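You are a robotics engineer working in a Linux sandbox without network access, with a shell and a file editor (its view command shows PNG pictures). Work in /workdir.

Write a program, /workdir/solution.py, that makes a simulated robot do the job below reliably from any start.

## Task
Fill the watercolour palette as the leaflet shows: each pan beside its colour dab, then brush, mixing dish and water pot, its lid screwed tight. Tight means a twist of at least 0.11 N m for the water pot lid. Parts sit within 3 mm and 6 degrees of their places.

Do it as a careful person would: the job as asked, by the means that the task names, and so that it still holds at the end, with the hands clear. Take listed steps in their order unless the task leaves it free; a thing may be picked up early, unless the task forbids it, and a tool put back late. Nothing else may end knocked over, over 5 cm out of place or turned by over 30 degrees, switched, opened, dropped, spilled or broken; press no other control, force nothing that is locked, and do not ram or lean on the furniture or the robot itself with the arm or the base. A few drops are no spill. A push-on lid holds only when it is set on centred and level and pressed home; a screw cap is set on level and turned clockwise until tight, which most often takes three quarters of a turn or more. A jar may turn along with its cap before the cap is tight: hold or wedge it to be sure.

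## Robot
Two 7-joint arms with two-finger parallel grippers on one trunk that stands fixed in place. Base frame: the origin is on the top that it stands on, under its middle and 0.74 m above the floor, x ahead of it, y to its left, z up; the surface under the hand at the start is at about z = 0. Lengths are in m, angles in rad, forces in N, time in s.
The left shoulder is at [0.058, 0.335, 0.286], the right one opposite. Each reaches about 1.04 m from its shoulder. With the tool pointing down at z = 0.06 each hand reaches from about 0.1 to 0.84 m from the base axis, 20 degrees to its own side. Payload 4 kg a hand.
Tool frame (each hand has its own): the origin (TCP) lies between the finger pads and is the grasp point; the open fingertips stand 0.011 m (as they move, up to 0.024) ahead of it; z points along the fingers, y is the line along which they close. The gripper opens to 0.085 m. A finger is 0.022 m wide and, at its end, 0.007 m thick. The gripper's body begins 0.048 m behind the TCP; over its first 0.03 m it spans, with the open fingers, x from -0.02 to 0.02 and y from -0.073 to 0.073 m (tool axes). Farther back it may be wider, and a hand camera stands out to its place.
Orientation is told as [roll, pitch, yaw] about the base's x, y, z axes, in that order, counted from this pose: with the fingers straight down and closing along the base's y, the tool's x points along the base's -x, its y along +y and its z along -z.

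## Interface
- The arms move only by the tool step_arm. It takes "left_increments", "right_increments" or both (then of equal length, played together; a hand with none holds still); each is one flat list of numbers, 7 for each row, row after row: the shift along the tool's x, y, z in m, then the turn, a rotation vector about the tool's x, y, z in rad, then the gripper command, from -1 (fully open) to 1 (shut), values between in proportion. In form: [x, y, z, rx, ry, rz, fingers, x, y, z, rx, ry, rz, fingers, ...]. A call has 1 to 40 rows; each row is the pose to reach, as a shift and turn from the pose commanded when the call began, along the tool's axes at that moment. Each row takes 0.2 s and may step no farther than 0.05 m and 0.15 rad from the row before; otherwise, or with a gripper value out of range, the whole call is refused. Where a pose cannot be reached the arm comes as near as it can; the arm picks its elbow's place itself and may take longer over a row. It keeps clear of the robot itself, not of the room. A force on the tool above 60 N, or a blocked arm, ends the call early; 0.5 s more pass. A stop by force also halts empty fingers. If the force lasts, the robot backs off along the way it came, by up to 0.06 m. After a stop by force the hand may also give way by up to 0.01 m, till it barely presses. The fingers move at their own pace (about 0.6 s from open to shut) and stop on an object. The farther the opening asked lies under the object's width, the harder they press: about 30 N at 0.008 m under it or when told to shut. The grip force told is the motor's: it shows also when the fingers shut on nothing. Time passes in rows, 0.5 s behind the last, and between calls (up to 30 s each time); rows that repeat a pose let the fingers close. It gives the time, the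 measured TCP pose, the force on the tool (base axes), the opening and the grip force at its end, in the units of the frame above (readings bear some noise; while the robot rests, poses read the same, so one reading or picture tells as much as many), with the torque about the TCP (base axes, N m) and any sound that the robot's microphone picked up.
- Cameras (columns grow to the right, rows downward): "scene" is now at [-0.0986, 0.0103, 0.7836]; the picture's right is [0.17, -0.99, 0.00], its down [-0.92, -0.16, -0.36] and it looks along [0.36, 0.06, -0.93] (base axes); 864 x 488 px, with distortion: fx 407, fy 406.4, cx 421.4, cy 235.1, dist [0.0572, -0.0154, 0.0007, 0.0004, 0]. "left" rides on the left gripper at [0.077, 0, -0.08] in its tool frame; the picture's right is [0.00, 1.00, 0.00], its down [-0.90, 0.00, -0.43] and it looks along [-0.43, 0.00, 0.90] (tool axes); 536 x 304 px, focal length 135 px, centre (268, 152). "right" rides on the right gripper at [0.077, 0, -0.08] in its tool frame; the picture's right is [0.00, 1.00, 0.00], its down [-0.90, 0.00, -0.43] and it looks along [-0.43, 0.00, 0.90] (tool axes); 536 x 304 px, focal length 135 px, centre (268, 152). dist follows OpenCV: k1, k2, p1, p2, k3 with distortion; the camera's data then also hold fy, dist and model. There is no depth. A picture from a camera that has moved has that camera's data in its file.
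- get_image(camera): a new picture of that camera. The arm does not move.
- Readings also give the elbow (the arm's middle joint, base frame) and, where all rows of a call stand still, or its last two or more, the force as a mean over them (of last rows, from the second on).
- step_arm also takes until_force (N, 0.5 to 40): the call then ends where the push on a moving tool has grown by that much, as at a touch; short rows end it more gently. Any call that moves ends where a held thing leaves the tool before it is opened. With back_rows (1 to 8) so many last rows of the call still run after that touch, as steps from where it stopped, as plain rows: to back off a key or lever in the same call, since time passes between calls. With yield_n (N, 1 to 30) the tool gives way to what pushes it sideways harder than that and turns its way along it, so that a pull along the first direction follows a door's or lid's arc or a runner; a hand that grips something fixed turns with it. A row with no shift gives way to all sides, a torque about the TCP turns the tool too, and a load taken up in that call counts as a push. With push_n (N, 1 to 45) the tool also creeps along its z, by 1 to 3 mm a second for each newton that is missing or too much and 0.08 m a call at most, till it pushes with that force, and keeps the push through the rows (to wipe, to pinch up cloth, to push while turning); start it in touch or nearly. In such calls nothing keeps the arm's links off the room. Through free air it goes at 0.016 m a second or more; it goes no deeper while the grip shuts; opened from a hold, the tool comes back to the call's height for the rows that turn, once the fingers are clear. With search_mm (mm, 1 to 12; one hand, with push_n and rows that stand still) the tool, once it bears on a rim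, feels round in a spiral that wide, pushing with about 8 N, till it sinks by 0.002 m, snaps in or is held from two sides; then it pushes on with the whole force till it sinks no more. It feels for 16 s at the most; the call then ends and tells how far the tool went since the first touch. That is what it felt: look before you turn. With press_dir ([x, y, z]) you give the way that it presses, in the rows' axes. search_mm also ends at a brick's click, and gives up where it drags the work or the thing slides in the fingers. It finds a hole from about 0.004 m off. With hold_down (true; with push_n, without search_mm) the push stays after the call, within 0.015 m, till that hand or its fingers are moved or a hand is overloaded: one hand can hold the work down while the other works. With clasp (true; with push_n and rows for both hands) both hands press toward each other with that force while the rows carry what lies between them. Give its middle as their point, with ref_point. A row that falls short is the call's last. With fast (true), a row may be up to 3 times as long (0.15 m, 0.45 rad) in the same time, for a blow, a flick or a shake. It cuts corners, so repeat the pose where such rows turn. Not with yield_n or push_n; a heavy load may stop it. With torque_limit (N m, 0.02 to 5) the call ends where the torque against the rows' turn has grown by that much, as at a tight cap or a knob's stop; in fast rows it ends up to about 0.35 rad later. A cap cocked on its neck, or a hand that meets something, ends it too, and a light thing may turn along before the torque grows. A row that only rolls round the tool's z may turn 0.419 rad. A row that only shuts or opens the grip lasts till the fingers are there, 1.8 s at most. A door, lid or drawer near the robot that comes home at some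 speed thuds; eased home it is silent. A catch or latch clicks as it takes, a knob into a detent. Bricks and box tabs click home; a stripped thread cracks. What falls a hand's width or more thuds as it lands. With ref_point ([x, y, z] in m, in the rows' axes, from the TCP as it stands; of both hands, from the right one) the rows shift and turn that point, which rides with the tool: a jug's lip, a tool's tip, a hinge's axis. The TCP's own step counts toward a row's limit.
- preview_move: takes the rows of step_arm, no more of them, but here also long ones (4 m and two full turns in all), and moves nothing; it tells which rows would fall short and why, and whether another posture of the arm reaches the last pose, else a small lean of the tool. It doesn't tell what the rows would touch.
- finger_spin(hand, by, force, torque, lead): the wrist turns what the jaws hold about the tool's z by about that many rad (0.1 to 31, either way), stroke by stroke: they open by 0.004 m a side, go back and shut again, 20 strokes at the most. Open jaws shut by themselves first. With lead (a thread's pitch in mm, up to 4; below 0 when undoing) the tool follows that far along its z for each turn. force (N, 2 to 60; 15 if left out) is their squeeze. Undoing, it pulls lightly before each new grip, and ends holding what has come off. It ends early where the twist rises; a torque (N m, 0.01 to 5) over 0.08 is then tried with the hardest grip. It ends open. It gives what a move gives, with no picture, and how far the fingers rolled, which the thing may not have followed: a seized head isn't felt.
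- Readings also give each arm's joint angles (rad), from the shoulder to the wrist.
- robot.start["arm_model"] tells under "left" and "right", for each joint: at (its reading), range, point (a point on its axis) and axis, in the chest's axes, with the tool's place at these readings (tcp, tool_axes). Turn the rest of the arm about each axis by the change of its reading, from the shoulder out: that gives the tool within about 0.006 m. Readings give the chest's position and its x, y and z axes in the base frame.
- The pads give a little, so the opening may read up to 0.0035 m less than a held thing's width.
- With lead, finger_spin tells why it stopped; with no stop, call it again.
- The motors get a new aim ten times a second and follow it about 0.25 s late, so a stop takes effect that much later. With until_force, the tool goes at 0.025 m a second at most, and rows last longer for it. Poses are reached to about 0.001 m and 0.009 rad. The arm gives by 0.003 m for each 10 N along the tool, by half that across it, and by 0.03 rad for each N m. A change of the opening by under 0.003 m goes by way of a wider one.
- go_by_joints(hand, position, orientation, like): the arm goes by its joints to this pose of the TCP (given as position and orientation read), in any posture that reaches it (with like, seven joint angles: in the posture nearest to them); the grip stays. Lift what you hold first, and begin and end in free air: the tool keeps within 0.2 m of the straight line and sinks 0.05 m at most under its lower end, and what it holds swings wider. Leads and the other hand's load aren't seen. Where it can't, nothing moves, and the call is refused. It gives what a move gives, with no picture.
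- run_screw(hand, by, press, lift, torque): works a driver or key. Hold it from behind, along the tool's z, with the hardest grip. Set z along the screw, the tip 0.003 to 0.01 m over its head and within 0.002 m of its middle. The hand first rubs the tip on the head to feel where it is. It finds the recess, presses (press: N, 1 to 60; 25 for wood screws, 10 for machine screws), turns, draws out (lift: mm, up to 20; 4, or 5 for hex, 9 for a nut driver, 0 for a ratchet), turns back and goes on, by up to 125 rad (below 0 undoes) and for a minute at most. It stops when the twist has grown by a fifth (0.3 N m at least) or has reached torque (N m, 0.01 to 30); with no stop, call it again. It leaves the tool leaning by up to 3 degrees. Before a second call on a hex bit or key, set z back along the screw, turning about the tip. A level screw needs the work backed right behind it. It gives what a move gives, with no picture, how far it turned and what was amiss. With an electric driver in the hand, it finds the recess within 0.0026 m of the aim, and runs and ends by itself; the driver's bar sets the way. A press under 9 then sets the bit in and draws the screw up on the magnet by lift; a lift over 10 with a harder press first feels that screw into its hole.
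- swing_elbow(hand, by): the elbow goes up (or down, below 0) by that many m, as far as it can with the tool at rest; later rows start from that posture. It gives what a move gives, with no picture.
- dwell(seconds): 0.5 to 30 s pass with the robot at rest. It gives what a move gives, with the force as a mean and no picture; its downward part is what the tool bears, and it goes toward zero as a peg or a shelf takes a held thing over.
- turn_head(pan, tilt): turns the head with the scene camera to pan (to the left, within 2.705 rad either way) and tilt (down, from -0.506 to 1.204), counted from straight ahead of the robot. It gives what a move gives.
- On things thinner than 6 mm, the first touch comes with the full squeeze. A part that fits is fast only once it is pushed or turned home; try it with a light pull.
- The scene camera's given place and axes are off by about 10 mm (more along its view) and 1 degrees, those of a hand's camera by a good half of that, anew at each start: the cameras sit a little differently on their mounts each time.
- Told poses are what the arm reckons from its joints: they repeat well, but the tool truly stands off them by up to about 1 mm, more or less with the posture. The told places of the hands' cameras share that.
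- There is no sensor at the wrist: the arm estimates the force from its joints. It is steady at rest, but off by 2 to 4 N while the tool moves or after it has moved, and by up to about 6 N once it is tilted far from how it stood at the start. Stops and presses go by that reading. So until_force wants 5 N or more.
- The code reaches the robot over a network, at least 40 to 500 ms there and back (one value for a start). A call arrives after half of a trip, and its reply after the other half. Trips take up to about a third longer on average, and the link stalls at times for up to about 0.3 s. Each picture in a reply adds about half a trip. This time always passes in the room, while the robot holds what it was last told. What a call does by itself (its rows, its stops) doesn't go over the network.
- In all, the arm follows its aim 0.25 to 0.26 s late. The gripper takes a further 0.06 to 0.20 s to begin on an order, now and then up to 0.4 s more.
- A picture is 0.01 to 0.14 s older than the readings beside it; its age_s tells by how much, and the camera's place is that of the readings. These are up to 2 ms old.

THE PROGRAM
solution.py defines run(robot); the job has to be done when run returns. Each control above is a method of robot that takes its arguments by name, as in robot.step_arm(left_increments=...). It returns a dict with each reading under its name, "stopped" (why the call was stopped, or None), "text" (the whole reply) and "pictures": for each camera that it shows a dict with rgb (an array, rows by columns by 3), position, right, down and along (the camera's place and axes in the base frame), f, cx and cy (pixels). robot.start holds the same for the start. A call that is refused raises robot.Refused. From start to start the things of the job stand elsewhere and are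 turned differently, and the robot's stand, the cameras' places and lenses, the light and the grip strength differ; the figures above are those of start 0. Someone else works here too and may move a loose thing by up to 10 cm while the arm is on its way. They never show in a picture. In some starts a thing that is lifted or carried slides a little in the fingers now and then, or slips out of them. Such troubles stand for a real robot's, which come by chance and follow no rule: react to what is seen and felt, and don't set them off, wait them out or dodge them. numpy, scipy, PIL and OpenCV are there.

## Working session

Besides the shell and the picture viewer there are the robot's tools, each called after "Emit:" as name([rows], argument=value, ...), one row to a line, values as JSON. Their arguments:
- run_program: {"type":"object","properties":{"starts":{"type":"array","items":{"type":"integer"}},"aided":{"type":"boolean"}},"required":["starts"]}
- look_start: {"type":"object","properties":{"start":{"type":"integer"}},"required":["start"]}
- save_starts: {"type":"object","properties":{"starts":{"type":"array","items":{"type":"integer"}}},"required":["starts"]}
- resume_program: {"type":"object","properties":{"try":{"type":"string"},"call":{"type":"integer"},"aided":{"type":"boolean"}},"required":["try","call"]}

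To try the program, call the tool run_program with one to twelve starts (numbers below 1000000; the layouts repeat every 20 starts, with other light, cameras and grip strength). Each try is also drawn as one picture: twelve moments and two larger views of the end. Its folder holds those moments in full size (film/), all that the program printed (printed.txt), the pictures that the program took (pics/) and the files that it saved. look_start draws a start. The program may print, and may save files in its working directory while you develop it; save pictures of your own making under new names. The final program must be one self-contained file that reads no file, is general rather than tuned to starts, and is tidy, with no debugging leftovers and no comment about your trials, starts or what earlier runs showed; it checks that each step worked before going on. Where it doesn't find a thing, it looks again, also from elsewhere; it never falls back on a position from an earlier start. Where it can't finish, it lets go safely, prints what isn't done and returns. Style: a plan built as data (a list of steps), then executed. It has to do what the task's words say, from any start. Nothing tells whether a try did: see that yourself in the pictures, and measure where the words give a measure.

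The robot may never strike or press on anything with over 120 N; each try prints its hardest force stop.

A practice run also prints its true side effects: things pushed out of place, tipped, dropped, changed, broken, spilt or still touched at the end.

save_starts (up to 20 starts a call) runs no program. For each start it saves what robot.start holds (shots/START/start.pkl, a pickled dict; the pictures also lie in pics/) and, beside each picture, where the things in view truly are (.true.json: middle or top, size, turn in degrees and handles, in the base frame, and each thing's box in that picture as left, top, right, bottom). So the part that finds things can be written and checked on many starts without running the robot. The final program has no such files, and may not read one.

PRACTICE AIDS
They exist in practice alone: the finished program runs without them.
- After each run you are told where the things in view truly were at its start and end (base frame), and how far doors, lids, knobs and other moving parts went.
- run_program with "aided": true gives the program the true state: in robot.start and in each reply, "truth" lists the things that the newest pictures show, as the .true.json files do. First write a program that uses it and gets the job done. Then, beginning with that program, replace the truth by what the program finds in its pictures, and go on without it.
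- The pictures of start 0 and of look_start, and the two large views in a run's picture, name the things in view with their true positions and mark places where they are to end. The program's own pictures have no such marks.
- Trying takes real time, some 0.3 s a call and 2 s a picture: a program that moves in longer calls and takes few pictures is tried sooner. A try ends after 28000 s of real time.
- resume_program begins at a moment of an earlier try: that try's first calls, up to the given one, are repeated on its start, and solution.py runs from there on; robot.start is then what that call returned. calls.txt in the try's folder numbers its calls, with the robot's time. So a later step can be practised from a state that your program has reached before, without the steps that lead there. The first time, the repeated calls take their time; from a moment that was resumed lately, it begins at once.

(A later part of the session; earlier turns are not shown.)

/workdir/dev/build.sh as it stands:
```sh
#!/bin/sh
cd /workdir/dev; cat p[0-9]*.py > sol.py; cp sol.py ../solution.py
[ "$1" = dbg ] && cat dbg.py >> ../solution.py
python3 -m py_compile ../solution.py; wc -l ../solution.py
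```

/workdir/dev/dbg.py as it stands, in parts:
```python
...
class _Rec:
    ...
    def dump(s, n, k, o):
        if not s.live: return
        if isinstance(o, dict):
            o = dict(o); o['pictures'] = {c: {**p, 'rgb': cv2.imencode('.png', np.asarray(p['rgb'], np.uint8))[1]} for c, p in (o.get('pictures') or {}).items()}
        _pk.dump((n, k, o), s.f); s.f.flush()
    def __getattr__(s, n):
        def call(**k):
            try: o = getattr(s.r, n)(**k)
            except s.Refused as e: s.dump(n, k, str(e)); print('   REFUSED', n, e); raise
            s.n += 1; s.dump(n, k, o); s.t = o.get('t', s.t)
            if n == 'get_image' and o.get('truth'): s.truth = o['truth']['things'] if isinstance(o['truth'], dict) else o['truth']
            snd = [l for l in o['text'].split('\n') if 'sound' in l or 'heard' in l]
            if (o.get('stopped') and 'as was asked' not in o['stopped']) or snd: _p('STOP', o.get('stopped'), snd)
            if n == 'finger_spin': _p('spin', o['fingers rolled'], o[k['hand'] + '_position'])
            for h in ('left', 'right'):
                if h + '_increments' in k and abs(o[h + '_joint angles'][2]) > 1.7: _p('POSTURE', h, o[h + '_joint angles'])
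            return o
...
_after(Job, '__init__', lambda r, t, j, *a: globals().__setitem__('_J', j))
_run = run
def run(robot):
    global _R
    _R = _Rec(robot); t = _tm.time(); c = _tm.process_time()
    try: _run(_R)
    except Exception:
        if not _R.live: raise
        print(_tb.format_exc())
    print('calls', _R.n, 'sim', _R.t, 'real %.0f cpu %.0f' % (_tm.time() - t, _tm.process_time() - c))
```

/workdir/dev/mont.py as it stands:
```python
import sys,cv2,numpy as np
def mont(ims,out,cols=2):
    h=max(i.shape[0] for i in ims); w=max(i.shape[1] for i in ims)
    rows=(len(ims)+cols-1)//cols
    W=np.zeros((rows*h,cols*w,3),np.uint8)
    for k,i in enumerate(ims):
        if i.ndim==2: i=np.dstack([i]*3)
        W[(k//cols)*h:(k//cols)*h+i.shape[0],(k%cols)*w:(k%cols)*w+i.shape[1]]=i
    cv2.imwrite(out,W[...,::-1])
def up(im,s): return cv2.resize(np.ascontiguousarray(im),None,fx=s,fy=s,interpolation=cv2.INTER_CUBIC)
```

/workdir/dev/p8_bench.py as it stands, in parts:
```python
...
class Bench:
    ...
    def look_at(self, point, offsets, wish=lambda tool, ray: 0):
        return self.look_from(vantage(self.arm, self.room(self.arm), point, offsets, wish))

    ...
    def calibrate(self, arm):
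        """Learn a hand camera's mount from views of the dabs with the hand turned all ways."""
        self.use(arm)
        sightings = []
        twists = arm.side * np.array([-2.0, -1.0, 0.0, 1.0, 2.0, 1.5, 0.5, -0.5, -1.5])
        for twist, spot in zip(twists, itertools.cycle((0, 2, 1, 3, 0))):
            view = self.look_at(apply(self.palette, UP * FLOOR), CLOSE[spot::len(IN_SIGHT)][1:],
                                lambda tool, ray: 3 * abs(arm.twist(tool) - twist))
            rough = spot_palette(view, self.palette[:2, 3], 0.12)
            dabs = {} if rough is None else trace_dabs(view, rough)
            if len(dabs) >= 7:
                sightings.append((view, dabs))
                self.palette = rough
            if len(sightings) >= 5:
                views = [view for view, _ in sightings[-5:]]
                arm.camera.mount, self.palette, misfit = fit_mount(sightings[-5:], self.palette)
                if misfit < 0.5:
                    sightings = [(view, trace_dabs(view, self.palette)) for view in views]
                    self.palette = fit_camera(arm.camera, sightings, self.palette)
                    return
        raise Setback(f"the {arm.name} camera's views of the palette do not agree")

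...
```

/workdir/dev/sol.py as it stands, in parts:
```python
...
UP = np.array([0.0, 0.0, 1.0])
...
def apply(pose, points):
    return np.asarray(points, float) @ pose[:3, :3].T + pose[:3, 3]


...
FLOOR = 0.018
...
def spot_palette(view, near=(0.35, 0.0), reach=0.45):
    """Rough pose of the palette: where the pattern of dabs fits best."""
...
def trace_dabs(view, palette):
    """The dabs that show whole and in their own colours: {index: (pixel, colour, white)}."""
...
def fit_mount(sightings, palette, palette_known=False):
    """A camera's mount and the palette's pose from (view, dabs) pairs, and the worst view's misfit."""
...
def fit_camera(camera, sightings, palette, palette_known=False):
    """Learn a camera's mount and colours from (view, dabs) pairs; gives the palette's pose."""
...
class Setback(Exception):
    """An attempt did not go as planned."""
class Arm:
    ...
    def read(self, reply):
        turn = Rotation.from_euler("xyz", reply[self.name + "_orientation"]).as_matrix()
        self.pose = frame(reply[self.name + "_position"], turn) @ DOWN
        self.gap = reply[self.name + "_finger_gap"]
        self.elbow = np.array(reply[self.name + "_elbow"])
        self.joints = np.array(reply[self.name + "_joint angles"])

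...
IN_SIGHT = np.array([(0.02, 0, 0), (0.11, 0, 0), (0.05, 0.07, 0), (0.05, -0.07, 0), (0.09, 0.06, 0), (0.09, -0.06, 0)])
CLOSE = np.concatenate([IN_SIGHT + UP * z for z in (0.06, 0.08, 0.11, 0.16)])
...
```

View /workdir/pics/left_cal.png

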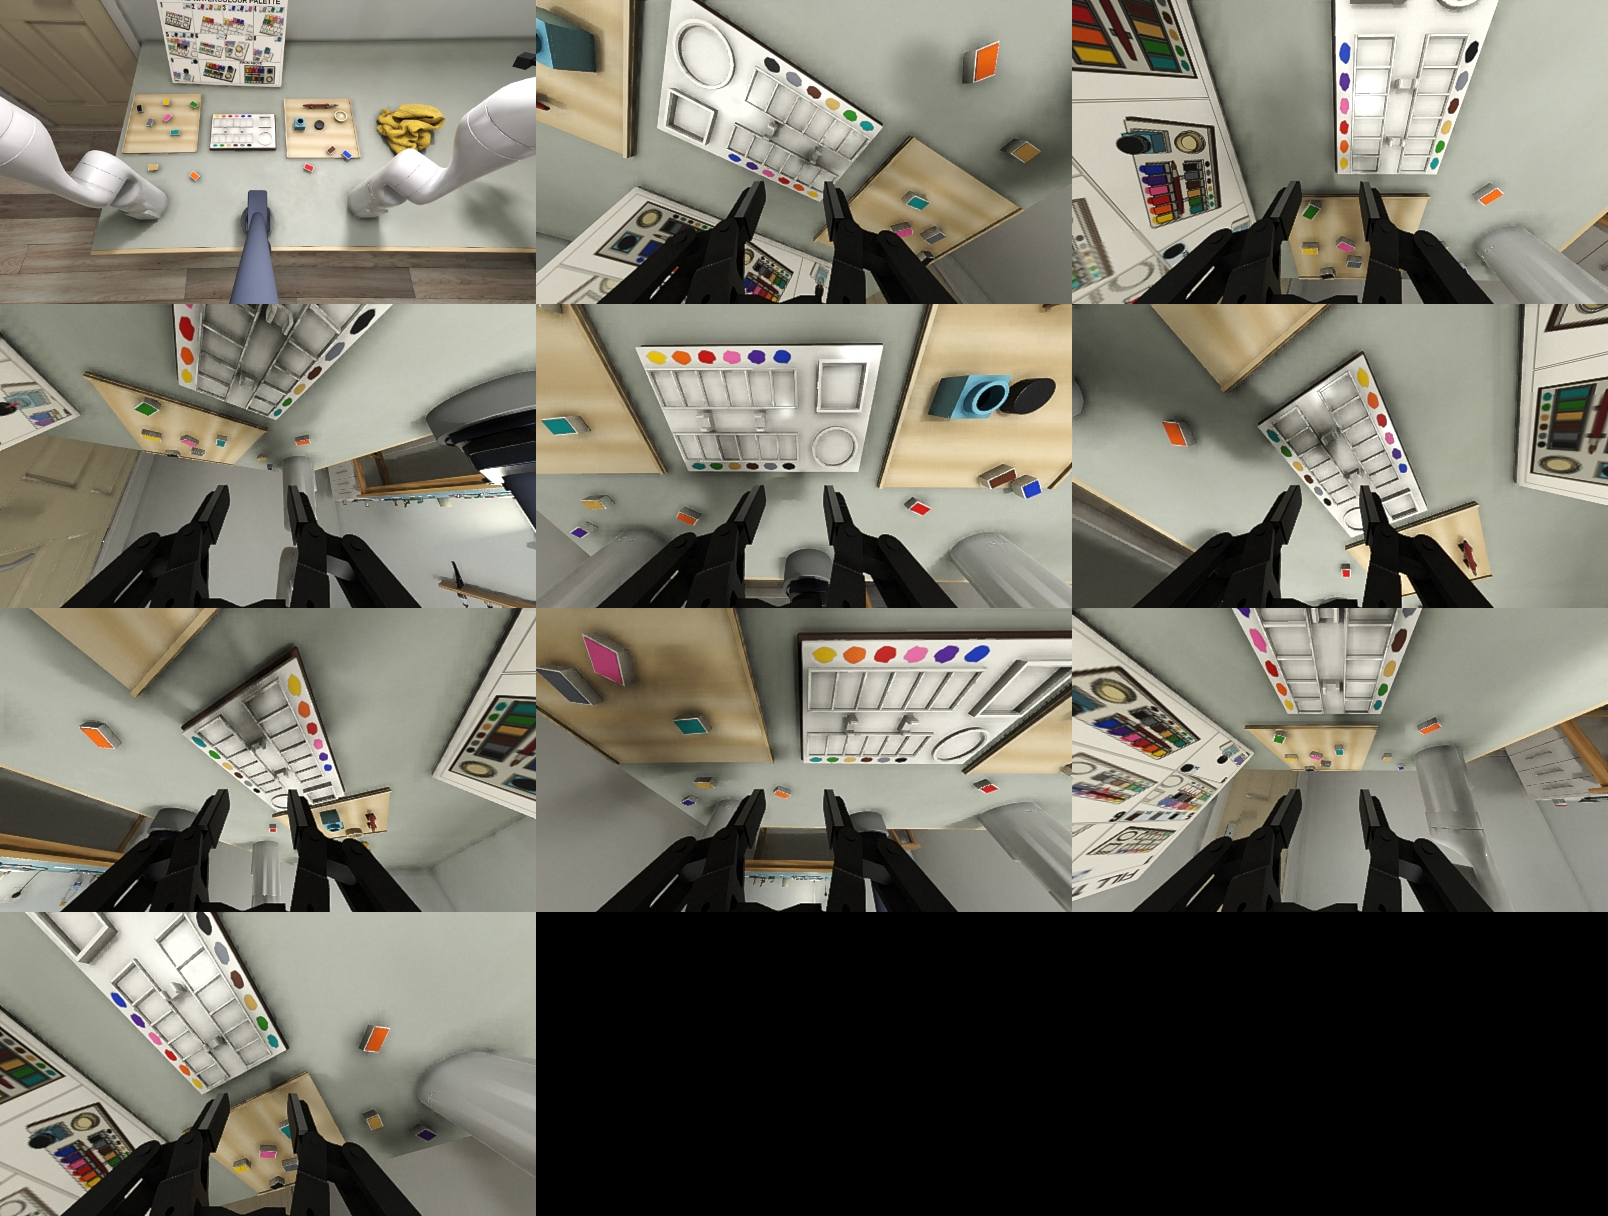

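```bash
cd /workdir/dev && python3 - <<'EOF'
s=open('p8_bench.py').read()
i=s.index("        sightings = []\n        twists"); j=s.index("        raise Setback(f\"the {arm.name} camera")
s=s[:i]+'''        sightings = []
        twists = arm.side * np.array([-2.0, -1.0, 0.0, 1.0, 2.0, 1.5, 0.5, -0.5, -1.5])
        for twist, spot in zip(twists, itertools.cycle((0, 2, 0, 3, 0))):
            view = self.look_at(apply(self.palette, UP * FLOOR), CLOSE[spot::len(IN_SIGHT)][1:],
                                lambda tool, ray: 3 * abs(arm.twist(tool) - twist))
            rough = spot_palette(view, self.palette[:2, 3], 0.12)
            dabs = {} if rough is None else trace_dabs(view, rough)
            if len(dabs) < 3:
                continue
            if fit_mount(sightings + [(view, dabs)], rough)[2] > 0.6:
                sightings = []
            sightings.append((view, dabs))
            arm.camera.mount, self.palette, _ = fit_mount(sightings, rough)
            sightings = [(view, trace_dabs(view, self.palette) or dabs) for view, dabs in sightings]
            if len(sightings) == 5:
                self.palette = fit_camera(arm.camera, sightings, self.palette)
                return
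'''+s[j:]
open('p8_bench.py','w').write(s)
s=open('dbg.py').read()
s=s.replace("'rgb': cv2.imencode('.png', np.asarray(p['rgb'], np.uint8))[1]","'rgb': int(np.asarray(p['rgb']).astype(np.int64).sum())")
s=s.replace("        def call(**k):\n","        def call(**k):\n            if s.t > 1700: raise RuntimeError('too long')\n")
s=s.replace("_run = run\n","ATTEMPTS = 6\n_run = run\n")
s=s.replace("    print('calls'","    if _R.live: _R.f.close()\n    print('calls'")
open('dbg.py','w').write(s)
EOF
cat > lg.py <<'EOF'
import pickle,glob,cv2,numpy as np
def rundir(r): return glob.glob(f'/workdir/runs/{int(r):03d}_*')[0]
def load(r):
    f=open(rundir(r)+'/log.pkl','rb'); L=[]
    files={c:sorted(glob.glob(rundir(r)+f'/pics/*_{c}.png'),key=lambda x:int(x.split('/')[-1].split('_')[0])) for c in ('left','right','scene')}
    while True:
        try: n,k,o=pickle.load(f)
        except EOFError: return L
        if isinstance(o,dict):
            for c,p in o['pictures'].items():
                while True:
                    p['file']=files[c].pop(0); im=cv2.imread(p['file'])[...,::-1].copy()
                    if int(im.astype(np.int64).sum())==p['rgb']: break
                p['rgb']=im
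        L.append((n,k,o))
EOF
./build.sh dbg
```

```text
1708 ../solution.py
```

Emit:
run_program(starts=[0,1], aided=true)

```text
start 0: the program ran to its end; ended at 484 s after 202 calls; force stops 0; side effects: none; picture: runs/008_start0/film.png
truly, at the start (base frame, m): paint pan middle [0.43, 0.336, 0.012], turned -93.0 degrees; paint pan middle [0.147, 0.206, 0.006], turned -37.0 degrees; paint pan middle [0.173, -0.171, 0.006], turned -28.0 degrees; paint pan middle [0.363, 0.323, 0.012], turned -126.0 degrees; paint pan middle [0.217, -0.302, 0.012], turned 134.0 degrees; paint pan middle [0.304, 0.289, 0.012], turned 5.0 degrees; paint pan middle [0.418, 0.233, 0.012], turned -33.0 degrees; paint pan middle [0.177, 0.344, 0.006], turned 3.0 degrees; paint pan middle [0.234, -0.252, 0.012], turned -139.0 degrees; paint pan middle [0.344, 0.38, 0.012], turned 81.0 degrees; paint pan middle [0.401, 0.426, 0.012], turned -72.0 degrees; pocket brush middle [0.413, -0.235, 0.018], turned -90.0 degrees; square water pot middle [0.333, -0.15, 0.024], turned -90.0 degrees; mixing dish middle [0.366, -0.301, 0.014], turned -81.0 degrees; water pot lid middle [0.333, -0.222, 0.012], turned -90.0 degrees; palette leaflet middle [0.611, 0.113, 0.133], turned -93.0 degrees
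truly, at the end (base frame, m): paint pan middle [0.341, 0.144, 0.024], turned -90.0 degrees; paint pan middle [0.341, 0.122, 0.024], turned -90.0 degrees; paint pan middle [0.341, 0.098, 0.024], turned -90.0 degrees; paint pan middle [0.363, 0.323, 0.012], turned -126.0 degrees; paint pan middle [0.362, 0.355, 0.016], turned 81.0 degrees; paint pan middle [0.217, -0.302, 0.012], turned 134.0 degrees; paint pan middle [0.304, 0.289, 0.012], turned 5.0 degrees; paint pan middle [0.418, 0.233, 0.012], turned -33.0 degrees; paint pan middle [0.177, 0.344, 0.006], turned 3.0 degrees; paint pan middle [0.234, -0.252, 0.012], turned -139.0 degrees; paint pan middle [0.344, 0.38, 0.012], turned 81.0 degrees; paint pan middle [0.401, 0.426, 0.012], turned -72.0 degrees; pocket brush middle [0.413, -0.235, 0.018], turned -90.0 degrees; square water pot middle [0.333, -0.15, 0.024], turned -90.0 degrees; mixing dish middle [0.366, -0.301, 0.014], turned -81.0 degrees; water pot lid middle [0.333, -0.222, 0.012], turned -90.0 degrees
34,-221)2.0 teal(305,290)2.4 green(420,235)2.5 blue(216,-298)2.9 brown(235,-251)3.2 pot(335,-149)3.3 brush(419,-235)3.4 MISSING ['purple']
  [170 392s] stock 8 dish(367,-299)1.4 black(402,428)1.5 ochre(175,342)1.8 lid(334,-221)2.0 teal(305,290)2.4 green(420,235)2.5 blue(216,-298)2.9 brown(235,-251)3.2 pot(335,-149)3.3 brush(419,-235)3.4 MISSING ['purple']
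  [175 406s] stock 8 dish(367,-299)1.4 black(402,428)1.5 ochre(175,342)1.8 lid(334,-221)2.0 teal(305,290)2.4 green(420,235)2.5 blue(216,-298)2.9 brown(235,-251)3.2 pot(335,-149)3.3 brush(419,-235)3.4 MISSING ['purple']
  [175 406s] stock 10 dish(367,-299)1.4 black(402,428)1.5 ochre(175,342)1.8 lid(334,-221)2.0 teal(305,290)2.4 green(420,235)2.5 blue(216,-298)2.9 brown(235,-251)3.2 pot(335,-149)3.3 brush(419,-235)3.4 purple(367,-30)8.1 MISSING []
  [179 412s] measure purple [366.4 -29.4  11.9] y-92 t180.0 c0.43 white | err [  25.4 -127.4  -12.1] y-2 true t0
put purple: there is no room to grip it
  [184 424s] measure purple [366.4 -28.7  11.6] y-92 t180.0 c0.49 white | err [  25.4 -126.7  -12.4] y-2 true t0
put purple: there is no room to grip it
  [189 438s] measure purple [365.6 -29.2  12.7] y103 t169.0 c0.44 white | err [  24.6 -127.2  -11.3] y13 true t0
put purple: there is no room to grip it
  [194 452s] measure purple NONE at [365.6 -29.2  12.7] y103 t169.0| err [  24.6 -127.2  -11.3] y13 true t0
  [194 452s] stock 6.5 dish(367,-299)1.4 black(402,428)1.5 ochre(175,342)1.8 lid(334,-221)2.0 teal(305,290)2.4 green(420,235)2.5 blue(216,-298)2.9 brown(235,-251)3.2 pot(335,-149)3.3 brush(419,-235)3.4 MISSING ['purple']
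put purple: it is not where it was thought to be
  [199 462s] stock 8 dish(367,-299)1.4 black(402,428)1.5 ochre(175,342)1.8 lid(334,-221)2.0 teal(305,290)2.4 green(420,235)2.5 blue(216,-298)2.9 brown(235,-251)3.2 pot(335,-149)3.3 brush(419,-235)3.4 MISSING ['purple']
  [201 467s] stock 8 dish(367,-299)1.4 black(402,428)1.5 ochre(175,342)1.8 lid(334,-221)2.0 teal(305,290)2.4 green(420,235)2.5 blue(216,-298)2.9 brown(235,-251)3.2 pot(335,-149)3.3 brush(419,-235)3.4 purple(219,-316)4.6 MISSING []
put purple: there is no room to grip it
Not done: put purple; put pink; put blue; put green; put teal; put ochre; put grey; put brown; put black; inspect yellow orange red pink purple blue teal green ochre brown grey black; put brush; put dish; put pot; put lid; inspect yellow orange red pink purple blue teal green ochre brown grey black brush dish pot lid; withdraw
calls 202 sim 484.3 real 594 cpu 85

start 1: the program ran to its end; ended at 753 s after 367 calls; force stops 0; side effects: none; picture: runs/008_start1/film.png
truly, at the start (base frame, m): paint pan middle [0.431, 0.247, 0.012], turned 90.0 degrees; paint pan middle [0.2, 0.155, 0.01], turned 95.0 degrees; paint pan middle [0.168, -0.25, 0.006], turned -178.0 degrees; paint pan middle [0.352, 0.197, 0.012], turned -109.0 degrees; paint pan middle [0.065, 0.232, 0.006], turned 21.0 degrees; paint pan middle [0.376, -0.504, 0.006], turned 64.0 degrees; paint pan middle [0.289, 0.175, 0.012], turned -68.0 degrees; paint pan middle [0.433, 0.174, 0.012], turned -23.0 degrees; paint pan middle [0.192, 0.214, 0.006], turned -85.0 degrees; paint pan middle [0.228, -0.34, 0.012], turned -165.0 degrees; paint pan middle [0.296, 0.297, 0.012], turned -119.0 degrees; paint pan middle [0.376, 0.303, 0.012], turned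 159.0 degrees; pocket brush middle [0.427, -0.324, 0.018], turned -92.0 degrees; square water pot middle [0.326, -0.252, 0.024], turned 10.0 degrees; mixing dish middle [0.345, -0.383, 0.014], turned -92.0 degrees; water pot lid middle [0.382, -0.308, 0.012], turned 26.0 degrees
truly, at the end (base frame, m): paint pan middle [0.341, 0.045, 0.024], turned 90.0 degrees; paint pan middle [0.342, 0.022, 0.024], turned 90.0 degrees; paint pan middle [0.341, -0.002, 0.024], turned 90.0 degrees; paint pan middle [0.341, -0.025, 0.024], turned 90.0 degrees; paint pan middle [0.341, -0.048, 0.024], turned 90.0 degrees; paint pan middle [0.341, -0.071, 0.024], turned 90.0 degrees; paint pan middle [0.279, 0.045, 0.024], turned -89.0 degrees; paint pan middle [0.279, 0.022, 0.024], turned -90.0 degrees; paint pan middle [0.279, -0.002, 0.024], turned -90.0 degrees; paint pan middle [0.279, -0.025, 0.024], turned 91.0 degrees; paint pan middle [0.279, -0.048, 0.024], turned -90.0 degrees; paint pan middle [0.279, -0.072, 0.024], turned 90.0 degrees; pocket brush middle [0.427, -0.324, 0.018], turned -92.0 degrees; square water pot middle [0.326, -0.252, 0.024], turned 10.0 degrees; mixing dish middle [0.345, -0.383, 0.014], turned -92.0 degrees; water pot lid middle [0.382, -0.308, 0.012], turned 26.0 degrees
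5s] plan brown left w30 lean0/0 play14 c0.6/2.2  0.4s
  [334 659s] load brown [-0.1 -0.1  0.2] [-0.   2.3  0. ] | err [ 0.2  1.1 -2. ] y0 true t1
  [336 662s] lower True [ 0.5 -0.4 -0.3] palette [310.5 -12.8   0. ] y0 t0.0
  [342 671s] measure brown [279.4 -25.   23.3] y0 t3.4 c0.03  | err [ 0.4 -0.  -0.7] y-1 true t0
  [342 671s] plan black left w30 lean0/0 play14 c0.8/1.3  0.1s
  [346 679s] measure black [376.  304.   11.9] y69 t0.0 c0.00  | err [-0.   1.  -0.1] y-0 true t0
  [346 679s] measure lid NONE at [376.6 303.9  14.8] y-108 t20.1| err [ -5.4 611.9   2.8] y-44 true t0
  [346 679s] plan black left w30 lean0/0 play14 c0.8/1.1  0.1s
  [353 693s] load black [-0.   0.7 -0.3] [ 0.4 -2.3  0. ] | err [0.1 0.1 0.3] y0 true t0
  [355 697s] lower True [0.3 0.3 0.7] palette [310.4 -13.5   0. ] y0 t0.0
  [361 705s] measure black [279.4 -71.1  23.8] y0 t0.0 c0.02  | err [ 0.4  0.9 -0.2] y0 true t0
  [365 715s] measure yellow [341.1  45.4  24. ] y-0 t0.0 c0.36  | err [ 0.1  0.4 -0. ] y-0 true t0
  [365 715s] measure orange [341.6  22.9  24. ] y-180 t5.4 c0.13  | err [-0.4  0.9  0. ] y0 true t0
  [365 715s] measure red [341.4  -1.3  23.7] y180 t0.0 c0.49  | err [ 0.4  0.7 -0.3] y-0 true t0
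  [365 715s] measure pink [342.  -24.3  23.9] y0 t0.0 c0.07  | err [ 1.   0.7 -0.1] y0 true t0
  [365 715s] measure purple [341.6 -47.7  23.9] y-0 t0.0 c0.20  | err [ 0.6  0.3 -0.1] y-0 true t0
  [365 715s] measure blue [341.7 -70.6  23.9] y-0 t0.0 c0.41  | err [ 0.7  0.4 -0.1] y-0 true t0
  [365 715s] measure teal [278.9  45.3  23.9] y0 t0.0 c0.12  | err [-0.1  0.3 -0.1] y-1 true t0
  [365 715s] measure green [279.7  22.4  23.9] y180 t0.0 c0.12  | err [ 0.7  0.4 -0.1] y-0 true t0
  [365 715s] measure ochre [279.5  -1.7  24. ] y-1 t2.2 c0.07  | err [ 0.5  0.3 -0. ] y-1 true t0
  [365 715s] measure brown [279.2 -24.6  24. ] y0 t0.0 c0.08  | err [0.2 0.4 0. ] y-1 true t0
  [365 715s] measure grey [279.3 -48.5  24.9] y180 t4.2 c0.11  | err [ 0.3 -0.5  0.9] y-0 true t0
  [365 715s] measure black [279.5 -71.4  23.9] y0 t0.0 c0.07  | err [ 0.5  0.6 -0.1] y0 true t0
put brush: there is no room to grip it
put brush: there is no room to grip it
put brush: there is no room to grip it
put brush: there is no room to grip it
put brush: there is no room to grip it
put brush: there is no room to grip it
Not done: put brush; put dish; put pot; put lid; inspect yellow orange red pink purple blue teal green ochre brown grey black brush dish pot lid; withdraw
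calls 367 sim 752.5 real 965 cpu 134
```

```bash
cd /workdir; ls runs runs/008*
```

```text
runs:
002_start1
003_start0
004_start0
005_start0
006_start0
007_start0
008_start0
008_start1

runs/008_start0:
calls.txt
film
film.png
pics
printed.txt
solution.py

runs/008_start1:
calls.txt
film
film.png
pics
printed.txt
solution.py
```

```bash
cd /workdir; cut -c1-230 runs/008_start0/printed.txt | sed -n 1,52p; echo; grep -v "measure\|load\|lower True" runs/008_start1/printed.txt | cut -c1-330 | head -50
```

```text
  [6 16s] camera [  5.6   2.3 -18.9] [  4.1  -2.1 -25.5] [252.6 251.4 241.4] palette [312.  98.   0.] y2 t0.0 [8] misfit 0.07
  [17 46s] camera [ 0.7 -0.8 -1. ] [-7.2 -9.5 -0.7] [221.4 214.5 206.4] palette [310.  87.   0.] y-0 t0.0 [9, 11, 10, 12, 12] misfit 0.10
  [30 77s] camera [ 9.2 -5.4  7.9] [ 5.9 -8.3 -4.8] [226.1 222.8 211.3] palette [309.7  87.1   0. ] y0 t0.0 [10, 12, 10, 12, 12] misfit 0.11
  [34 87s] camera [  5.7   4.8 -22.2] [1.  8.2 4.5] [252.7 251.  241.7] palette [309.7  87.1   0. ] y0 t0.0 [10] misfit 0.06
  [34 87s] stock 8 dish(367,-299)1.4 grey(344,381)1.5 black(402,428)1.5 ochre(175,342)1.8 lid(334,-221)2.0 pink(363,324)2.1 teal(305,290)2.4 green(420,235)2.5 yellow(431,337)2.5 orange(146,205)2.9 blue(216,-298)2.9 brown(235,-251)
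  [34 87s] plan orange right w19 lean1/0 play14 c0.6/1.6  0.4s
  [39 108s] measure orange [147.2 205.8   5.9] y-127 t0.0 c0.21  | err [ 0.2 -0.2 -0.1] y0 true t0
  [39 108s] plan orange right w19 lean0/0 play14 c0.6/0.8  0.1s
  [45 120s] load orange [-1.8  0.3  0. ] [0.1 0.6 0.6] | err [-1.4  0.2 -1.3] y-0 true t0
  [47 123s] lower True [-0.9  0.2  1. ] palette [310.   87.1   0. ] y-0 t0.0
  [53 131s] measure orange [341.2 121.9  23.9] y-179 t0.0 c0.11  | err [ 0.2 -0.1 -0.1] y1 true t0
  [53 131s] plan yellow right w30 lean14/15 play14 c1.3/2.8  0.9s
  [57 141s] measure yellow [429.9 335.7  11.7] y-3 t0.0 c0.07  | err [-0.1 -0.3 -0.3] y-0 true t0
  [57 141s] measure pink [363.2 322.8  11.8] y-36 t0.0 c0.34  | err [ 0.2 -0.2 -0.2] y-0 true t0
  [57 141s] plan yellow right w30 lean15/15 play14 c1.3/2.3  0.9s
put yellow: the palette has moved
  [71 170s] plan yellow left w30 lean0/0 play14 c0.8/1.3  0.2s
  [76 181s] measure yellow [440.  76.   6.] y-180 t0.0 c0.08  | err [-0.  1. -0.] y0 true t0
  [76 181s] plan yellow left w30 lean0/0 play14 c0.8/0.9  0.1s
  [82 191s] load yellow [-0.2 -0.3  0. ] [-0.1  1.  -0.3] | err [-0.3  1.  -0.9] y1 true t0
  [84 195s] lower True [-0.1  0.9  0. ] palette [309.9  87.1   0. ] y0 t0.0
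  [90 203s] measure yellow [340.6 144.8  23.9] y-0 t0.0 c0.17  | err [-0.4  0.8 -0.1] y-0 true t0
  [90 203s] plan red left w30 lean0/0 play14 c0.8/2.0  0.4s
  [94 215s] measure red [ 173.5 -170.8    5.7] y63 t4.1 c0.19  | err [ 0.5  0.2 -0.3] y1 true t0
  [94 215s] plan red left w30 lean4/0 play14 c0.8/1.5  0.3s
  [100 227s] load red [ 0.2 -0.3  0.1] [-0.4 -0.1  0.2] | err [-0.4 -0.1 -0.9] y0 true t4
  [102 231s] lower True [ 0.  -0.   0.3] palette [309.7  87.    0. ] y0 t0.0
  [108 239s] measure red [340.5  99.1  23.7] y-0 t0.0 c0.16  | err [-0.5  1.1 -0.3] y-0 true t0
  [108 239s] measure purple NONE at [341.2  29.6  18.2] y169 t89.0| err [  0.2 -68.4  -5.8] y-11 true t0
  [112 249s] stock 8 dish(367,-299)1.4 grey(344,381)1.5 black(402,428)1.5 ochre(175,342)1.8 lid(334,-221)2.0 teal(305,290)2.4 green(420,235)2.5 blue(216,-298)2.9 brown(235,-251)3.2 pot(335,-149)3.3 brush(419,-235)3.4 MISSING ['pur
  [114 253s] stock 8 dish(367,-299)1.4 grey(344,381)1.5 black(402,428)1.5 ochre(175,342)1.8 lid(334,-221)2.0 teal(305,290)2.4 green(420,235)2.5 blue(216,-298)2.9 brown(235,-251)3.2 pot(335,-149)3.3 brush(419,-235)3.4 purple(109,41
  [114 253s] plan purple left w30 lean29/30 play14 c2.2/3.6 STAGE 2.4s
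  [119 263s] measure purple [108.5 416.3   5.9] y-60 t0.0 c0.08  | err [-0.5  0.3 -0.1] y-1 true t0
  [119 263s] plan purple left w30 lean30/30 play14 c1.9/3.3 STAGE 2.1s
  [127 282s] plan purple left w19 lean0/0 play14 c0.6/1.2  0.2s
  [131 289s] measure purple NONE at [365.  345.   23.9] y-180 t0.0| err [  3.  -10.    7.9] y9 true t90
  [131 289s] measure grey [344.  380.6  11.1] y168 t6.3 c0.15  | err [ 0.   0.6 -0.9] y-3 true t0
  [131 289s] measure pink [362.9 323.   12. ] y-36 t0.0 c0.05  | err [-0.1  0.  -0. ] y0 true t0
  [131 289s] stock 6.5 dish(367,-299)1.4 black(402,428)1.5 ochre(175,342)1.8 lid(334,-221)2.0 teal(305,290)2.4 green(420,235)2.5 blue(216,-298)2.9 brown(235,-251)3.2 pot(335,-149)3.3 brush(419,-235)3.4 MISSING ['purple']
put purple: it is not where it was thought to be
  [134 296s] stock 8 dish(367,-299)1.4 black(402,428)1.5 ochre(175,342)1.8 lid(334,-221)2.0 teal(305,290)2.4 green(420,235)2.5 blue(216,-298)2.9 brown(235,-251)3.2 pot(335,-149)3.3 brush(419,-235)3.4 MISSING ['purple']
  [136 301s] stock 8 dish(367,-299)1.4 black(402,428)1.5 ochre(175,342)1.8 lid(334,-221)2.0 teal(305,290)2.4 green(420,235)2.5 blue(216,-298)2.9 brown(235,-251)3.2 pot(335,-149)3.3 brush(419,-235)3.4 MISSING ['purple']
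  [140 312s] stock 8 dish(367,-299)1.4 black(402,428)1.5 ochre(175,342)1.8 lid(334,-221)2.0 teal(305,290)2.4 green(420,235)2.5 blue(216,-298)2.9 brown(235,-251)3.2 pot(335,-149)3.3 brush(419,-235)3.4 MISSING ['purple']
  [145 329s] stock 8 dish(367,-299)1.4 black(402,428)1.5 ochre(175,342)1.8 lid(334,-221)2.0 teal(305,290)2.4 green(420,235)2.5 blue(216,-298)2.9 brown(235,-251)3.2 pot(335,-149)3.3 brush(419,-235)3.4 MISSING ['purple']
  [149 341s] stock 8 dish(367,-299)1.4 black(402,428)1.5 ochre(175,342)1.8 lid(334,-221)2.0 teal(305,290)2.4 green(420,235)2.5 blue(216,-298)2.9 brown(235,-251)3.2 pot(335,-149)3.3 brush(419,-235)3.4 MISSING ['purple']
  [152 348s] stock 8 dish(367,-299)1.4 black(402,428)1.5 ochre(175,342)1.8 lid(334,-221)2.0 teal(305,290)2.4 green(420,235)2.5 blue(216,-298)2.9 brown(235,-251)3.2 pot(335,-149)3.3 brush(419,-235)3.4 MISSING ['purple']
  [155 355s] stock 8 dish(367,-299)1.4 black(402,428)1.5 ochre(175,342)1.8 lid(334,-221)2.0 teal(305,290)2.4 green(420,235)2.5 blue(216,-298)2.9 brown(235,-251)3.2 pot(335,-149)3.3 brush(419,-235)3.4 MISSING ['purple']
  [159 366s] stock 8 dish(367,-299)1.4 black(402,428)1.5 ochre(175,342)1.8 lid(334,-221)2.0 teal(305,290)2.4 green(420,235)2.5 blue(216,-298)2.9 brown(235,-251)3.2 pot(335,-149)3.3 brush(419,-235)3.4 MISSING ['purple']
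  [162 373s] stock 8 dish(367,-299)1.4 black(402,428)1.5 ochre(175,342)1.8 lid(334,-221)2.0 teal(305,290)2.4 green(420,235)2.5 blue(216,-298)2.9 brown(235,-251)3.2 pot(335,-149)3.3 brush(419,-235)3.4 MISSING ['purple']
  [165 381s] stock 8 dish(367,-299)1.4 black(402,428)1.5 ochre(175,342)1.8 lid(334,-221)2.0 teal(305,290)2.4 green(420,235)2.5 blue(216,-298)2.9 brown(235,-251)3.2 pot(335,-149)3.3 brush(419,-235)3.4 MISSING ['purple']
  [167 385s] stock 8 dish(367,-299)1.4 black(402,428)1.5 ochre(175,342)1.8 lid(334,-221)2.0 teal(305,290)2.4 green(420,235)2.5 blue(216,-298)2.9 brown(235,-251)3.2 pot(335,-149)3.3 brush(419,-235)3.4 MISSING ['purple']
  [170 392s] stock 8 dish(367,-299)1.4 black(402,428)1.5 ochre(175,342)1.8 lid(334,-221)2.0 teal(305,290)2.4 green(420,235)2.5 blue(216,-298)2.9 brown(235,-251)3.2 pot(335,-149)3.3 brush(419,-235)3.4 MISSING ['purple']

  [6 16s] camera [-4.4 -1.5  6.6] [ -2.    5.  -12.4] [208.7 206.9 203.9] palette [318.   4.   0.] y-0 t0.0 [12] misfit 0.08
  [18 45s] camera [1.3 0.4 0.2] [ 3.9 -1.1  3.1] [173.2 173.  166.1] palette [310.6 -13.1   0. ] y-0 t0.0 [11, 11, 12, 12, 10] misfit 0.10
  [32 78s] camera [-2.2 -2.7 -7.8] [16.  -1.4  6.3] [164.1 166.8 164.5] palette [310.5 -12.9   0. ] y0 t0.0 [8, 9, 10, 12, 10] misfit 0.12
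  [36 88s] camera [3.  2.3 3. ] [ -5.6  16.2 -16.8] [209.7 207.8 204.9] palette [310.5 -12.9   0. ] y0 t0.0 [12] misfit 0.05
  [36 88s] stock 8 teal(291,176)1.0 lid(383,-308)1.2 grey(297,299)1.2 pink(354,199)1.3 purple(65,231)1.4 dish(345,-382)1.7 black(379,306)1.7 green(437,177)1.8 ochre(191,213)2.0 blue(374,-498)2.0 yellow(434,250)2.4 brown(230,-340)2.5 pot(328,-252)2.9 brush(433,-326)3.0 orange(199,153)3.0 red(167,-248)3.2 MISSING []
  [36 88s] plan orange right w19 lean20/0 play14 c1.0/2.2  0.5s
  [42 110s] plan orange right w19 lean15/0 play14 c0.6/1.0  0.1s
  [53 132s] plan orange right w19 lean0/0 play14 c0.6/0.7  0.1s
  [57 138s] plan orange right w19 lean0/0 play14 c0.6/0.7  0.1s
  [71 160s] plan yellow right w30 lean0/0 play14 c0.8/2.1  0.5s
  [75 169s] plan yellow right w30 lean5/0 play14 c0.8/1.5  0.2s
put yellow: the palette has moved
  [89 197s] plan yellow left w30 lean0/0 play14 c0.8/1.4  0.2s
  [94 208s] plan yellow left w30 lean3/0 play14 c0.8/0.9  0.1s
  [108 230s] plan red left w30 lean0/0 play14 c0.8/2.0  0.5s
  [112 240s] plan red left w30 lean10/15 play14 c1.6/2.3  1.0s
  [126 267s] plan purple left w19 lean30/30 play14 c1.5/2.8 STAGE 2.1s
  [131 281s] plan purple left w19 lean30/30 play14 c1.5/2.5 STAGE 2.4s
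  [139 300s] plan purple left w19 lean0/0 play14 c0.6/0.9  0.1s
  [143 306s] plan purple left w19 lean0/0 play14 c0.6/0.9  0.1s
  [157 329s] plan pink left w30 lean0/0 play14 c0.6/1.6  0.3s
  [161 337s] plan pink left w30 lean0/0 play14 c0.6/1.5  0.3s
  [176 364s] plan blue right w30 lean1/0 play14 c0.6/2.3  0.7s
  [182 379s] plan blue right w30 lean0/0 play14 c0.8/1.2  0.2s
  [201 410s] plan blue right w30 lean16/0 play14 c1.2/1.4  0.3s
  [205 419s] plan blue right w30 lean14/0 play14 c1.0/1.3  0.3s
  [219 442s] plan green right w19 lean0/0 play14 c0.6/1.3  0.1s
  [223 450s] plan green right w19 lean0/0 play14 c0.6/1.0  0.1s
  [237 474s] plan teal right w30 lean0/0 play14 c0.8/1.3  0.2s
  [241 483s] plan teal right w30 lean0/0 play14 c0.8/1.0  0.1s
put teal: the palette has moved
  [255 510s] plan teal left w30 lean0/0 play14 c0.8/1.4  0.2s
  [261 521s] plan teal left w30 lean0/0 play14 c0.8/0.9  0.2s
  [275 544s] plan ochre left w19 lean30/30 play14 c1.5/2.3 STAGE 1.6s
  [279 554s] plan ochre left w19 lean30/30 play14 c1.5/2.0 STAGE 3.4s
  [287 572s] plan ochre left w30 lean0/0 play14 c0.8/1.5  0.3s
  [291 580s] plan ochre left w30 lean6/0 play14 c1.1/1.4  0.2s
  [305 602s] plan grey left w19 lean15/15 play14 c1.3/2.0  0.6s
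  [309 612s] plan grey left w19 lean15/15 play14 c1.3/1.8  0.7s
  [323 637s] plan brown left w30 lean0/0 play14 c0.6/2.6  0.4s
  [327 645s] plan brown left w30 lean0/0 play14 c0.6/2.2  0.4s
  [342 671s] plan black left w30 lean0/0 play14 c0.8/1.3  0.1s
  [346 679s] plan black left w30 lean0/0 play14 c0.8/1.1  0.1s
put brush: there is no room to grip it
put brush: there is no room to grip it
put brush: there is no room to grip it
put brush: there is no room to grip it
put brush: there is no room to grip it
put brush: there is no room to grip it
Not done: put brush; put dish; put pot; put lid; inspect yellow orange red pink purple blue teal green ochre brown grey black brush dish pot lid; withdraw
```

```bash
cd /workdir; grep "measure\|load\|lower" runs/008_start1/printed.txt | cut -c1-130 | head -75
```

```text
  [42 110s] measure orange [201.2 154.9   9.3] y-175 t15.5 c0.08  | err [ 1.2 -0.1 -0.7] y-0 true t15
  [42 110s] measure ochre NONE at [190.9 213.4   8.9] y6 t0.1| err [-1.1 -0.6  2.9] y1 true t0
  [49 124s] load orange NONE | err [ 0.9 -0.6 -0.6] y0 true t1
  [57 138s] measure orange [440.  16.   6.] y-180 t0.0 c0.08  | err [ 0.  0. -0.] y0 true t0
  [63 148s] load orange [-0.6 -0.1  0. ] [-0.1  0.2 -0.1] | err [-0.4 -0.  -0.6] y0 true t0
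  [65 152s] lower True [-0.8 -0.3  0.1] palette [310.9 -13.    0. ] y0 t0.0
  [71 160s] measure orange [342.1  22.3  23.9] y1 t0.0 c0.29  | err [ 0.1  0.3 -0.1] y1 true t0
  [75 169s] measure yellow [431.6 247.7  11.4] y-0 t5.2 c0.06  | err [ 0.6  0.7 -0.6] y-0 true t0
  [94 208s] measure yellow [439.9  44.8   4.7] y-180 t2.8 c0.12  | err [-0.1  0.8 -1.3] y0 true t0
  [100 219s] load yellow [-0.7  0.1  0. ] [ 0.1  0.8 -0.2] | err [ 0.5  1.2 -1.5] y0 true t3
  [102 222s] lower True [-0.  -0.  -0.8] palette [310.5 -12.8   0. ] y0 t0.0
  [108 230s] measure yellow [341.1  45.4  23.7] y-1 t0.0 c0.09  | err [ 0.1  0.4 -0.3] y-1 true t0
  [112 240s] measure red [ 169.4 -249.4    5.8] y92 t5.6 c0.13  | err [ 1.4  0.6 -0.2] y-0 true t0
  [118 255s] load red [-1.1 -0.1 -0. ] [-0.1 -2.1  0.2] | err [ 1.1  0.8 -0.9] y-0 true t6
  [120 258s] lower True [ 0.2 -0.4  0.4] palette [310.6 -12.9   0. ] y-0 t0.0
  [126 267s] measure red [341.4  -1.7  23.9] y-0 t0.0 c0.16  | err [ 0.4  0.3 -0.1] y-0 true t0
  [131 281s] measure purple [ 65.2 232.6   5.9] y112 t0.0 c0.05  | err [ 0.2  0.6 -0.1] y1 true t0
  [143 306s] measure purple [184.9  45.1   5.9] y120 t0.0 c0.05  | err [-0.1  0.1 -0.1] y0 true t0
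  [149 317s] load purple [0.6 0.2 0.1] [ 0.2 -1.4  0.3] | err [-0.   0.9 -0.9] y-0 true t0
  [151 320s] lower True [-0.3 -0.2 -0. ] palette [310.7 -13.    0. ] y0 t0.0
  [157 329s] measure purple [341.2 -47.6  23.9] y-180 t0.0 c0.07  | err [ 0.2  0.4 -0.1] y0 true t0
  [161 337s] measure pink [352.  197.8  11.7] y161 t0.0 c0.07  | err [ 0.   0.8 -0.3] y0 true t0
  [161 337s] measure teal NONE at [290.9 176.3   9. ] y22 t0.3| err [ 1.9  1.3 -3. ] y0 true t0
  [168 353s] load pink [ 0.1  0.2 -0.1] [-0.1 -0.6  0.4] | err [ 0.3  0.2 -0.5] y-1 true t0
  [170 356s] lower True [ 0.2 -0.2 -0.2] palette [310.6 -12.9   0. ] y0 t0.0
  [176 364s] measure pink [341.8 -24.2  24.1] y0 t0.0 c0.01  | err [0.8 0.8 0.1] y0 true t0
  [182 379s] measure blue [ 375.4 -503.9    4.1] y155 t0.0 c0.13  | err [-0.6  0.1 -1.9] y1 true t0
  [189 392s] load blue [-1.8 -0.  -0.1] [ 0.3 -0.7 -0.3] | err [ 0.3 -1.6 -2.8] y-1 true t0
  [191 396s] lower True [-0.1  0.1  1.3] palette [310.7 -13.2   0. ] y-0 t0.0
  [197 404s] measure blue [341.9 -69.5  25.5] y180 t17.5 c0.06  | err [ 0.9  0.5 -0.5] y-0 true t14
  [201 410s] measure blue [342.1 -69.6  25.5] y-180 t16.1 c0.12  | err [ 1.1  0.4 -0.5] y0 true t14
  [205 419s] measure blue [341.9 -69.4  26.3] y179 t13.8 c0.11  | err [0.9 0.6 0.3] y-1 true t14
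  [211 430s] load blue [-0.5 -0.1  0.1] [-0.3  1.1  0.1] | err [ 0.6  0.5 -0.1] y-0 true t0
  [213 433s] lower True [0.1 0.6 0.2] palette [310.6 -13.3   0. ] y-0 t0.0
  [219 442s] measure blue [341.7 -71.1  23.7] y-180 t0.0 c0.12  | err [ 0.7 -0.1 -0.3] y0 true t0
  [223 450s] measure green [433.6 174.1  11.7] y-113 t0.0 c0.11  | err [ 0.6  0.1 -0.3] y-0 true t0
  [229 462s] load green [-0.5 -0.3  0. ] [-0.2  0.3 -0.4] | err [ 0.2  0.2 -0. ] y1 true t0
  [231 465s] lower True [-0.  -0.3  0. ] palette [310.7 -13.    0. ] y0 t0.0
  [237 474s] measure green [280.   22.   23.8] y-180 t0.0 c0.08  | err [ 1.  -0.  -0.2] y0 true t0
  [241 483s] measure teal [289.6 175.3  11.8] y22 t0.0 c0.10  | err [ 0.6  0.3 -0.2] y-0 true t0
  [261 521s] measure teal [184.8  46.1   5.9] y-180 t0.0 c0.11  | err [ 0.8  0.1 -0.1] y0 true t0
  [267 532s] load teal [ 1.  -0.1  0.3] [-0.1  0.9  0.2] | err [ 0.6  0.2 -1.2] y-1 true t0
  [269 535s] lower True [ 0.1 -0.1 -0.6] palette [310.4 -12.8   0. ] y0 t0.0
  [275 544s] measure teal [279.1  45.1  23.8] y1 t2.2 c0.07  | err [ 0.1  0.1 -0.2] y-0 true t0
  [279 554s] measure ochre [191.9 214.9   5.9] y5 t0.0 c0.10  | err [-0.1  0.9 -0.1] y0 true t0
  [291 580s] measure ochre [320.1 179.5  11.5] y180 t5.9 c0.07  | err [ 0.1  0.5 -0.5] y-0 true t0
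  [297 591s] load ochre [-0.2 -0.1 -0.1] [-0.1 -2.8 -0.1] | err [ 0.9  0.8 -0.9] y-0 true t6
  [299 594s] lower True [ 0.1 -0.8 -0.3] palette [310.6 -12.8   0. ] y0 t0.0
  [305 602s] measure ochre [278.8  -1.7  24.1] y-0 t0.0 c0.00  | err [-0.2  0.3  0.1] y-0 true t0
  [309 612s] measure grey [295.9 298.   11.8] y-29 t0.0 c0.03  | err [-0.1  1.  -0.2] y0 true t0
  [315 625s] load grey [ 0.5  0.1 -0.1] [-0.   0.3 -0.2] | err [ 0.3 -0.  -0.6] y-0 true t0
  [317 628s] lower True [ 0.1  0.  -0.2] palette [310.4 -13.    0. ] y0 t0.0
  [323 637s] measure grey [278.9 -47.6  23.8] y180 t0.0 c0.16  | err [-0.1  0.4 -0.2] y-0 true t0
  [327 645s] measure brown [ 228.7 -339.8   11.7] y105 t0.0 c0.10  | err [ 0.7  0.2 -0.3] y-0 true t0
  [334 659s] load brown [-0.1 -0.1  0.2] [-0.   2.3  0. ] | err [ 0.2  1.1 -2. ] y0 true t1
  [336 662s] lower True [ 0.5 -0.4 -0.3] palette [310.5 -12.8   0. ] y0 t0.0
  [342 671s] measure brown [279.4 -25.   23.3] y0 t3.4 c0.03  | err [ 0.4 -0.  -0.7] y-1 true t0
  [346 679s] measure black [376.  304.   11.9] y69 t0.0 c0.00  | err [-0.   1.  -0.1] y-0 true t0
  [346 679s] measure lid NONE at [376.6 303.9  14.8] y-108 t20.1| err [ -5.4 611.9   2.8] y-44 true t0
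  [353 693s] load black [-0.   0.7 -0.3] [ 0.4 -2.3  0. ] | err [0.1 0.1 0.3] y0 true t0
  [355 697s] lower True [0.3 0.3 0.7] palette [310.4 -13.5   0. ] y0 t0.0
  [361 705s] measure black [279.4 -71.1  23.8] y0 t0.0 c0.02  | err [ 0.4  0.9 -0.2] y0 true t0
  [365 715s] measure yellow [341.1  45.4  24. ] y-0 t0.0 c0.36  | err [ 0.1  0.4 -0. ] y-0 true t0
  [365 715s] measure orange [341.6  22.9  24. ] y-180 t5.4 c0.13  | err [-0.4  0.9  0. ] y0 true t0
  [365 715s] measure red [341.4  -1.3  23.7] y180 t0.0 c0.49  | err [ 0.4  0.7 -0.3] y-0 true t0
  [365 715s] measure pink [342.  -24.3  23.9] y0 t0.0 c0.07  | err [ 1.   0.7 -0.1] y0 true t0
  [365 715s] measure purple [341.6 -47.7  23.9] y-0 t0.0 c0.20  | err [ 0.6  0.3 -0.1] y-0 true t0
  [365 715s] measure blue [341.7 -70.6  23.9] y-0 t0.0 c0.41  | err [ 0.7  0.4 -0.1] y-0 true t0
  [365 715s] measure teal [278.9  45.3  23.9] y0 t0.0 c0.12  | err [-0.1  0.3 -0.1] y-1 true t0
  [365 715s] measure green [279.7  22.4  23.9] y180 t0.0 c0.12  | err [ 0.7  0.4 -0.1] y-0 true t0
  [365 715s] measure ochre [279.5  -1.7  24. ] y-1 t2.2 c0.07  | err [ 0.5  0.3 -0. ] y-1 true t0
  [365 715s] measure brown [279.2 -24.6  24. ] y0 t0.0 c0.08  | err [0.2 0.4 0. ] y-1 true t0
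  [365 715s] measure grey [279.3 -48.5  24.9] y180 t4.2 c0.11  | err [ 0.3 -0.5  0.9] y-0 true t0
  [365 715s] measure black [279.5 -71.4  23.9] y0 t0.0 c0.07  | err [ 0.5  0.6 -0.1] y0 true t0
```

```bash
cd /workdir/dev; python3 - <<'EOF'
import glob,cv2
from mont import *
F=sorted(glob.glob('../runs/008_start0/pics/*.png'))[3:]
C=[l.split()[0] for l in open('../runs/008_start0/calls.txt') if 'get_image' in l]
print(len(F),len(C)); M=dict(zip(map(int,C),F))
ids=[k for k in M if 60<k<66 or 115<k<141]; print(ids)
mont([cv2.resize(cv2.imread(M[k])[...,::-1],(536,304)) for k in ids],'../pics/a.png',3)
EOF
```

```text
60 60
[63, 116, 119, 129, 131, 134, 136, 140]
```

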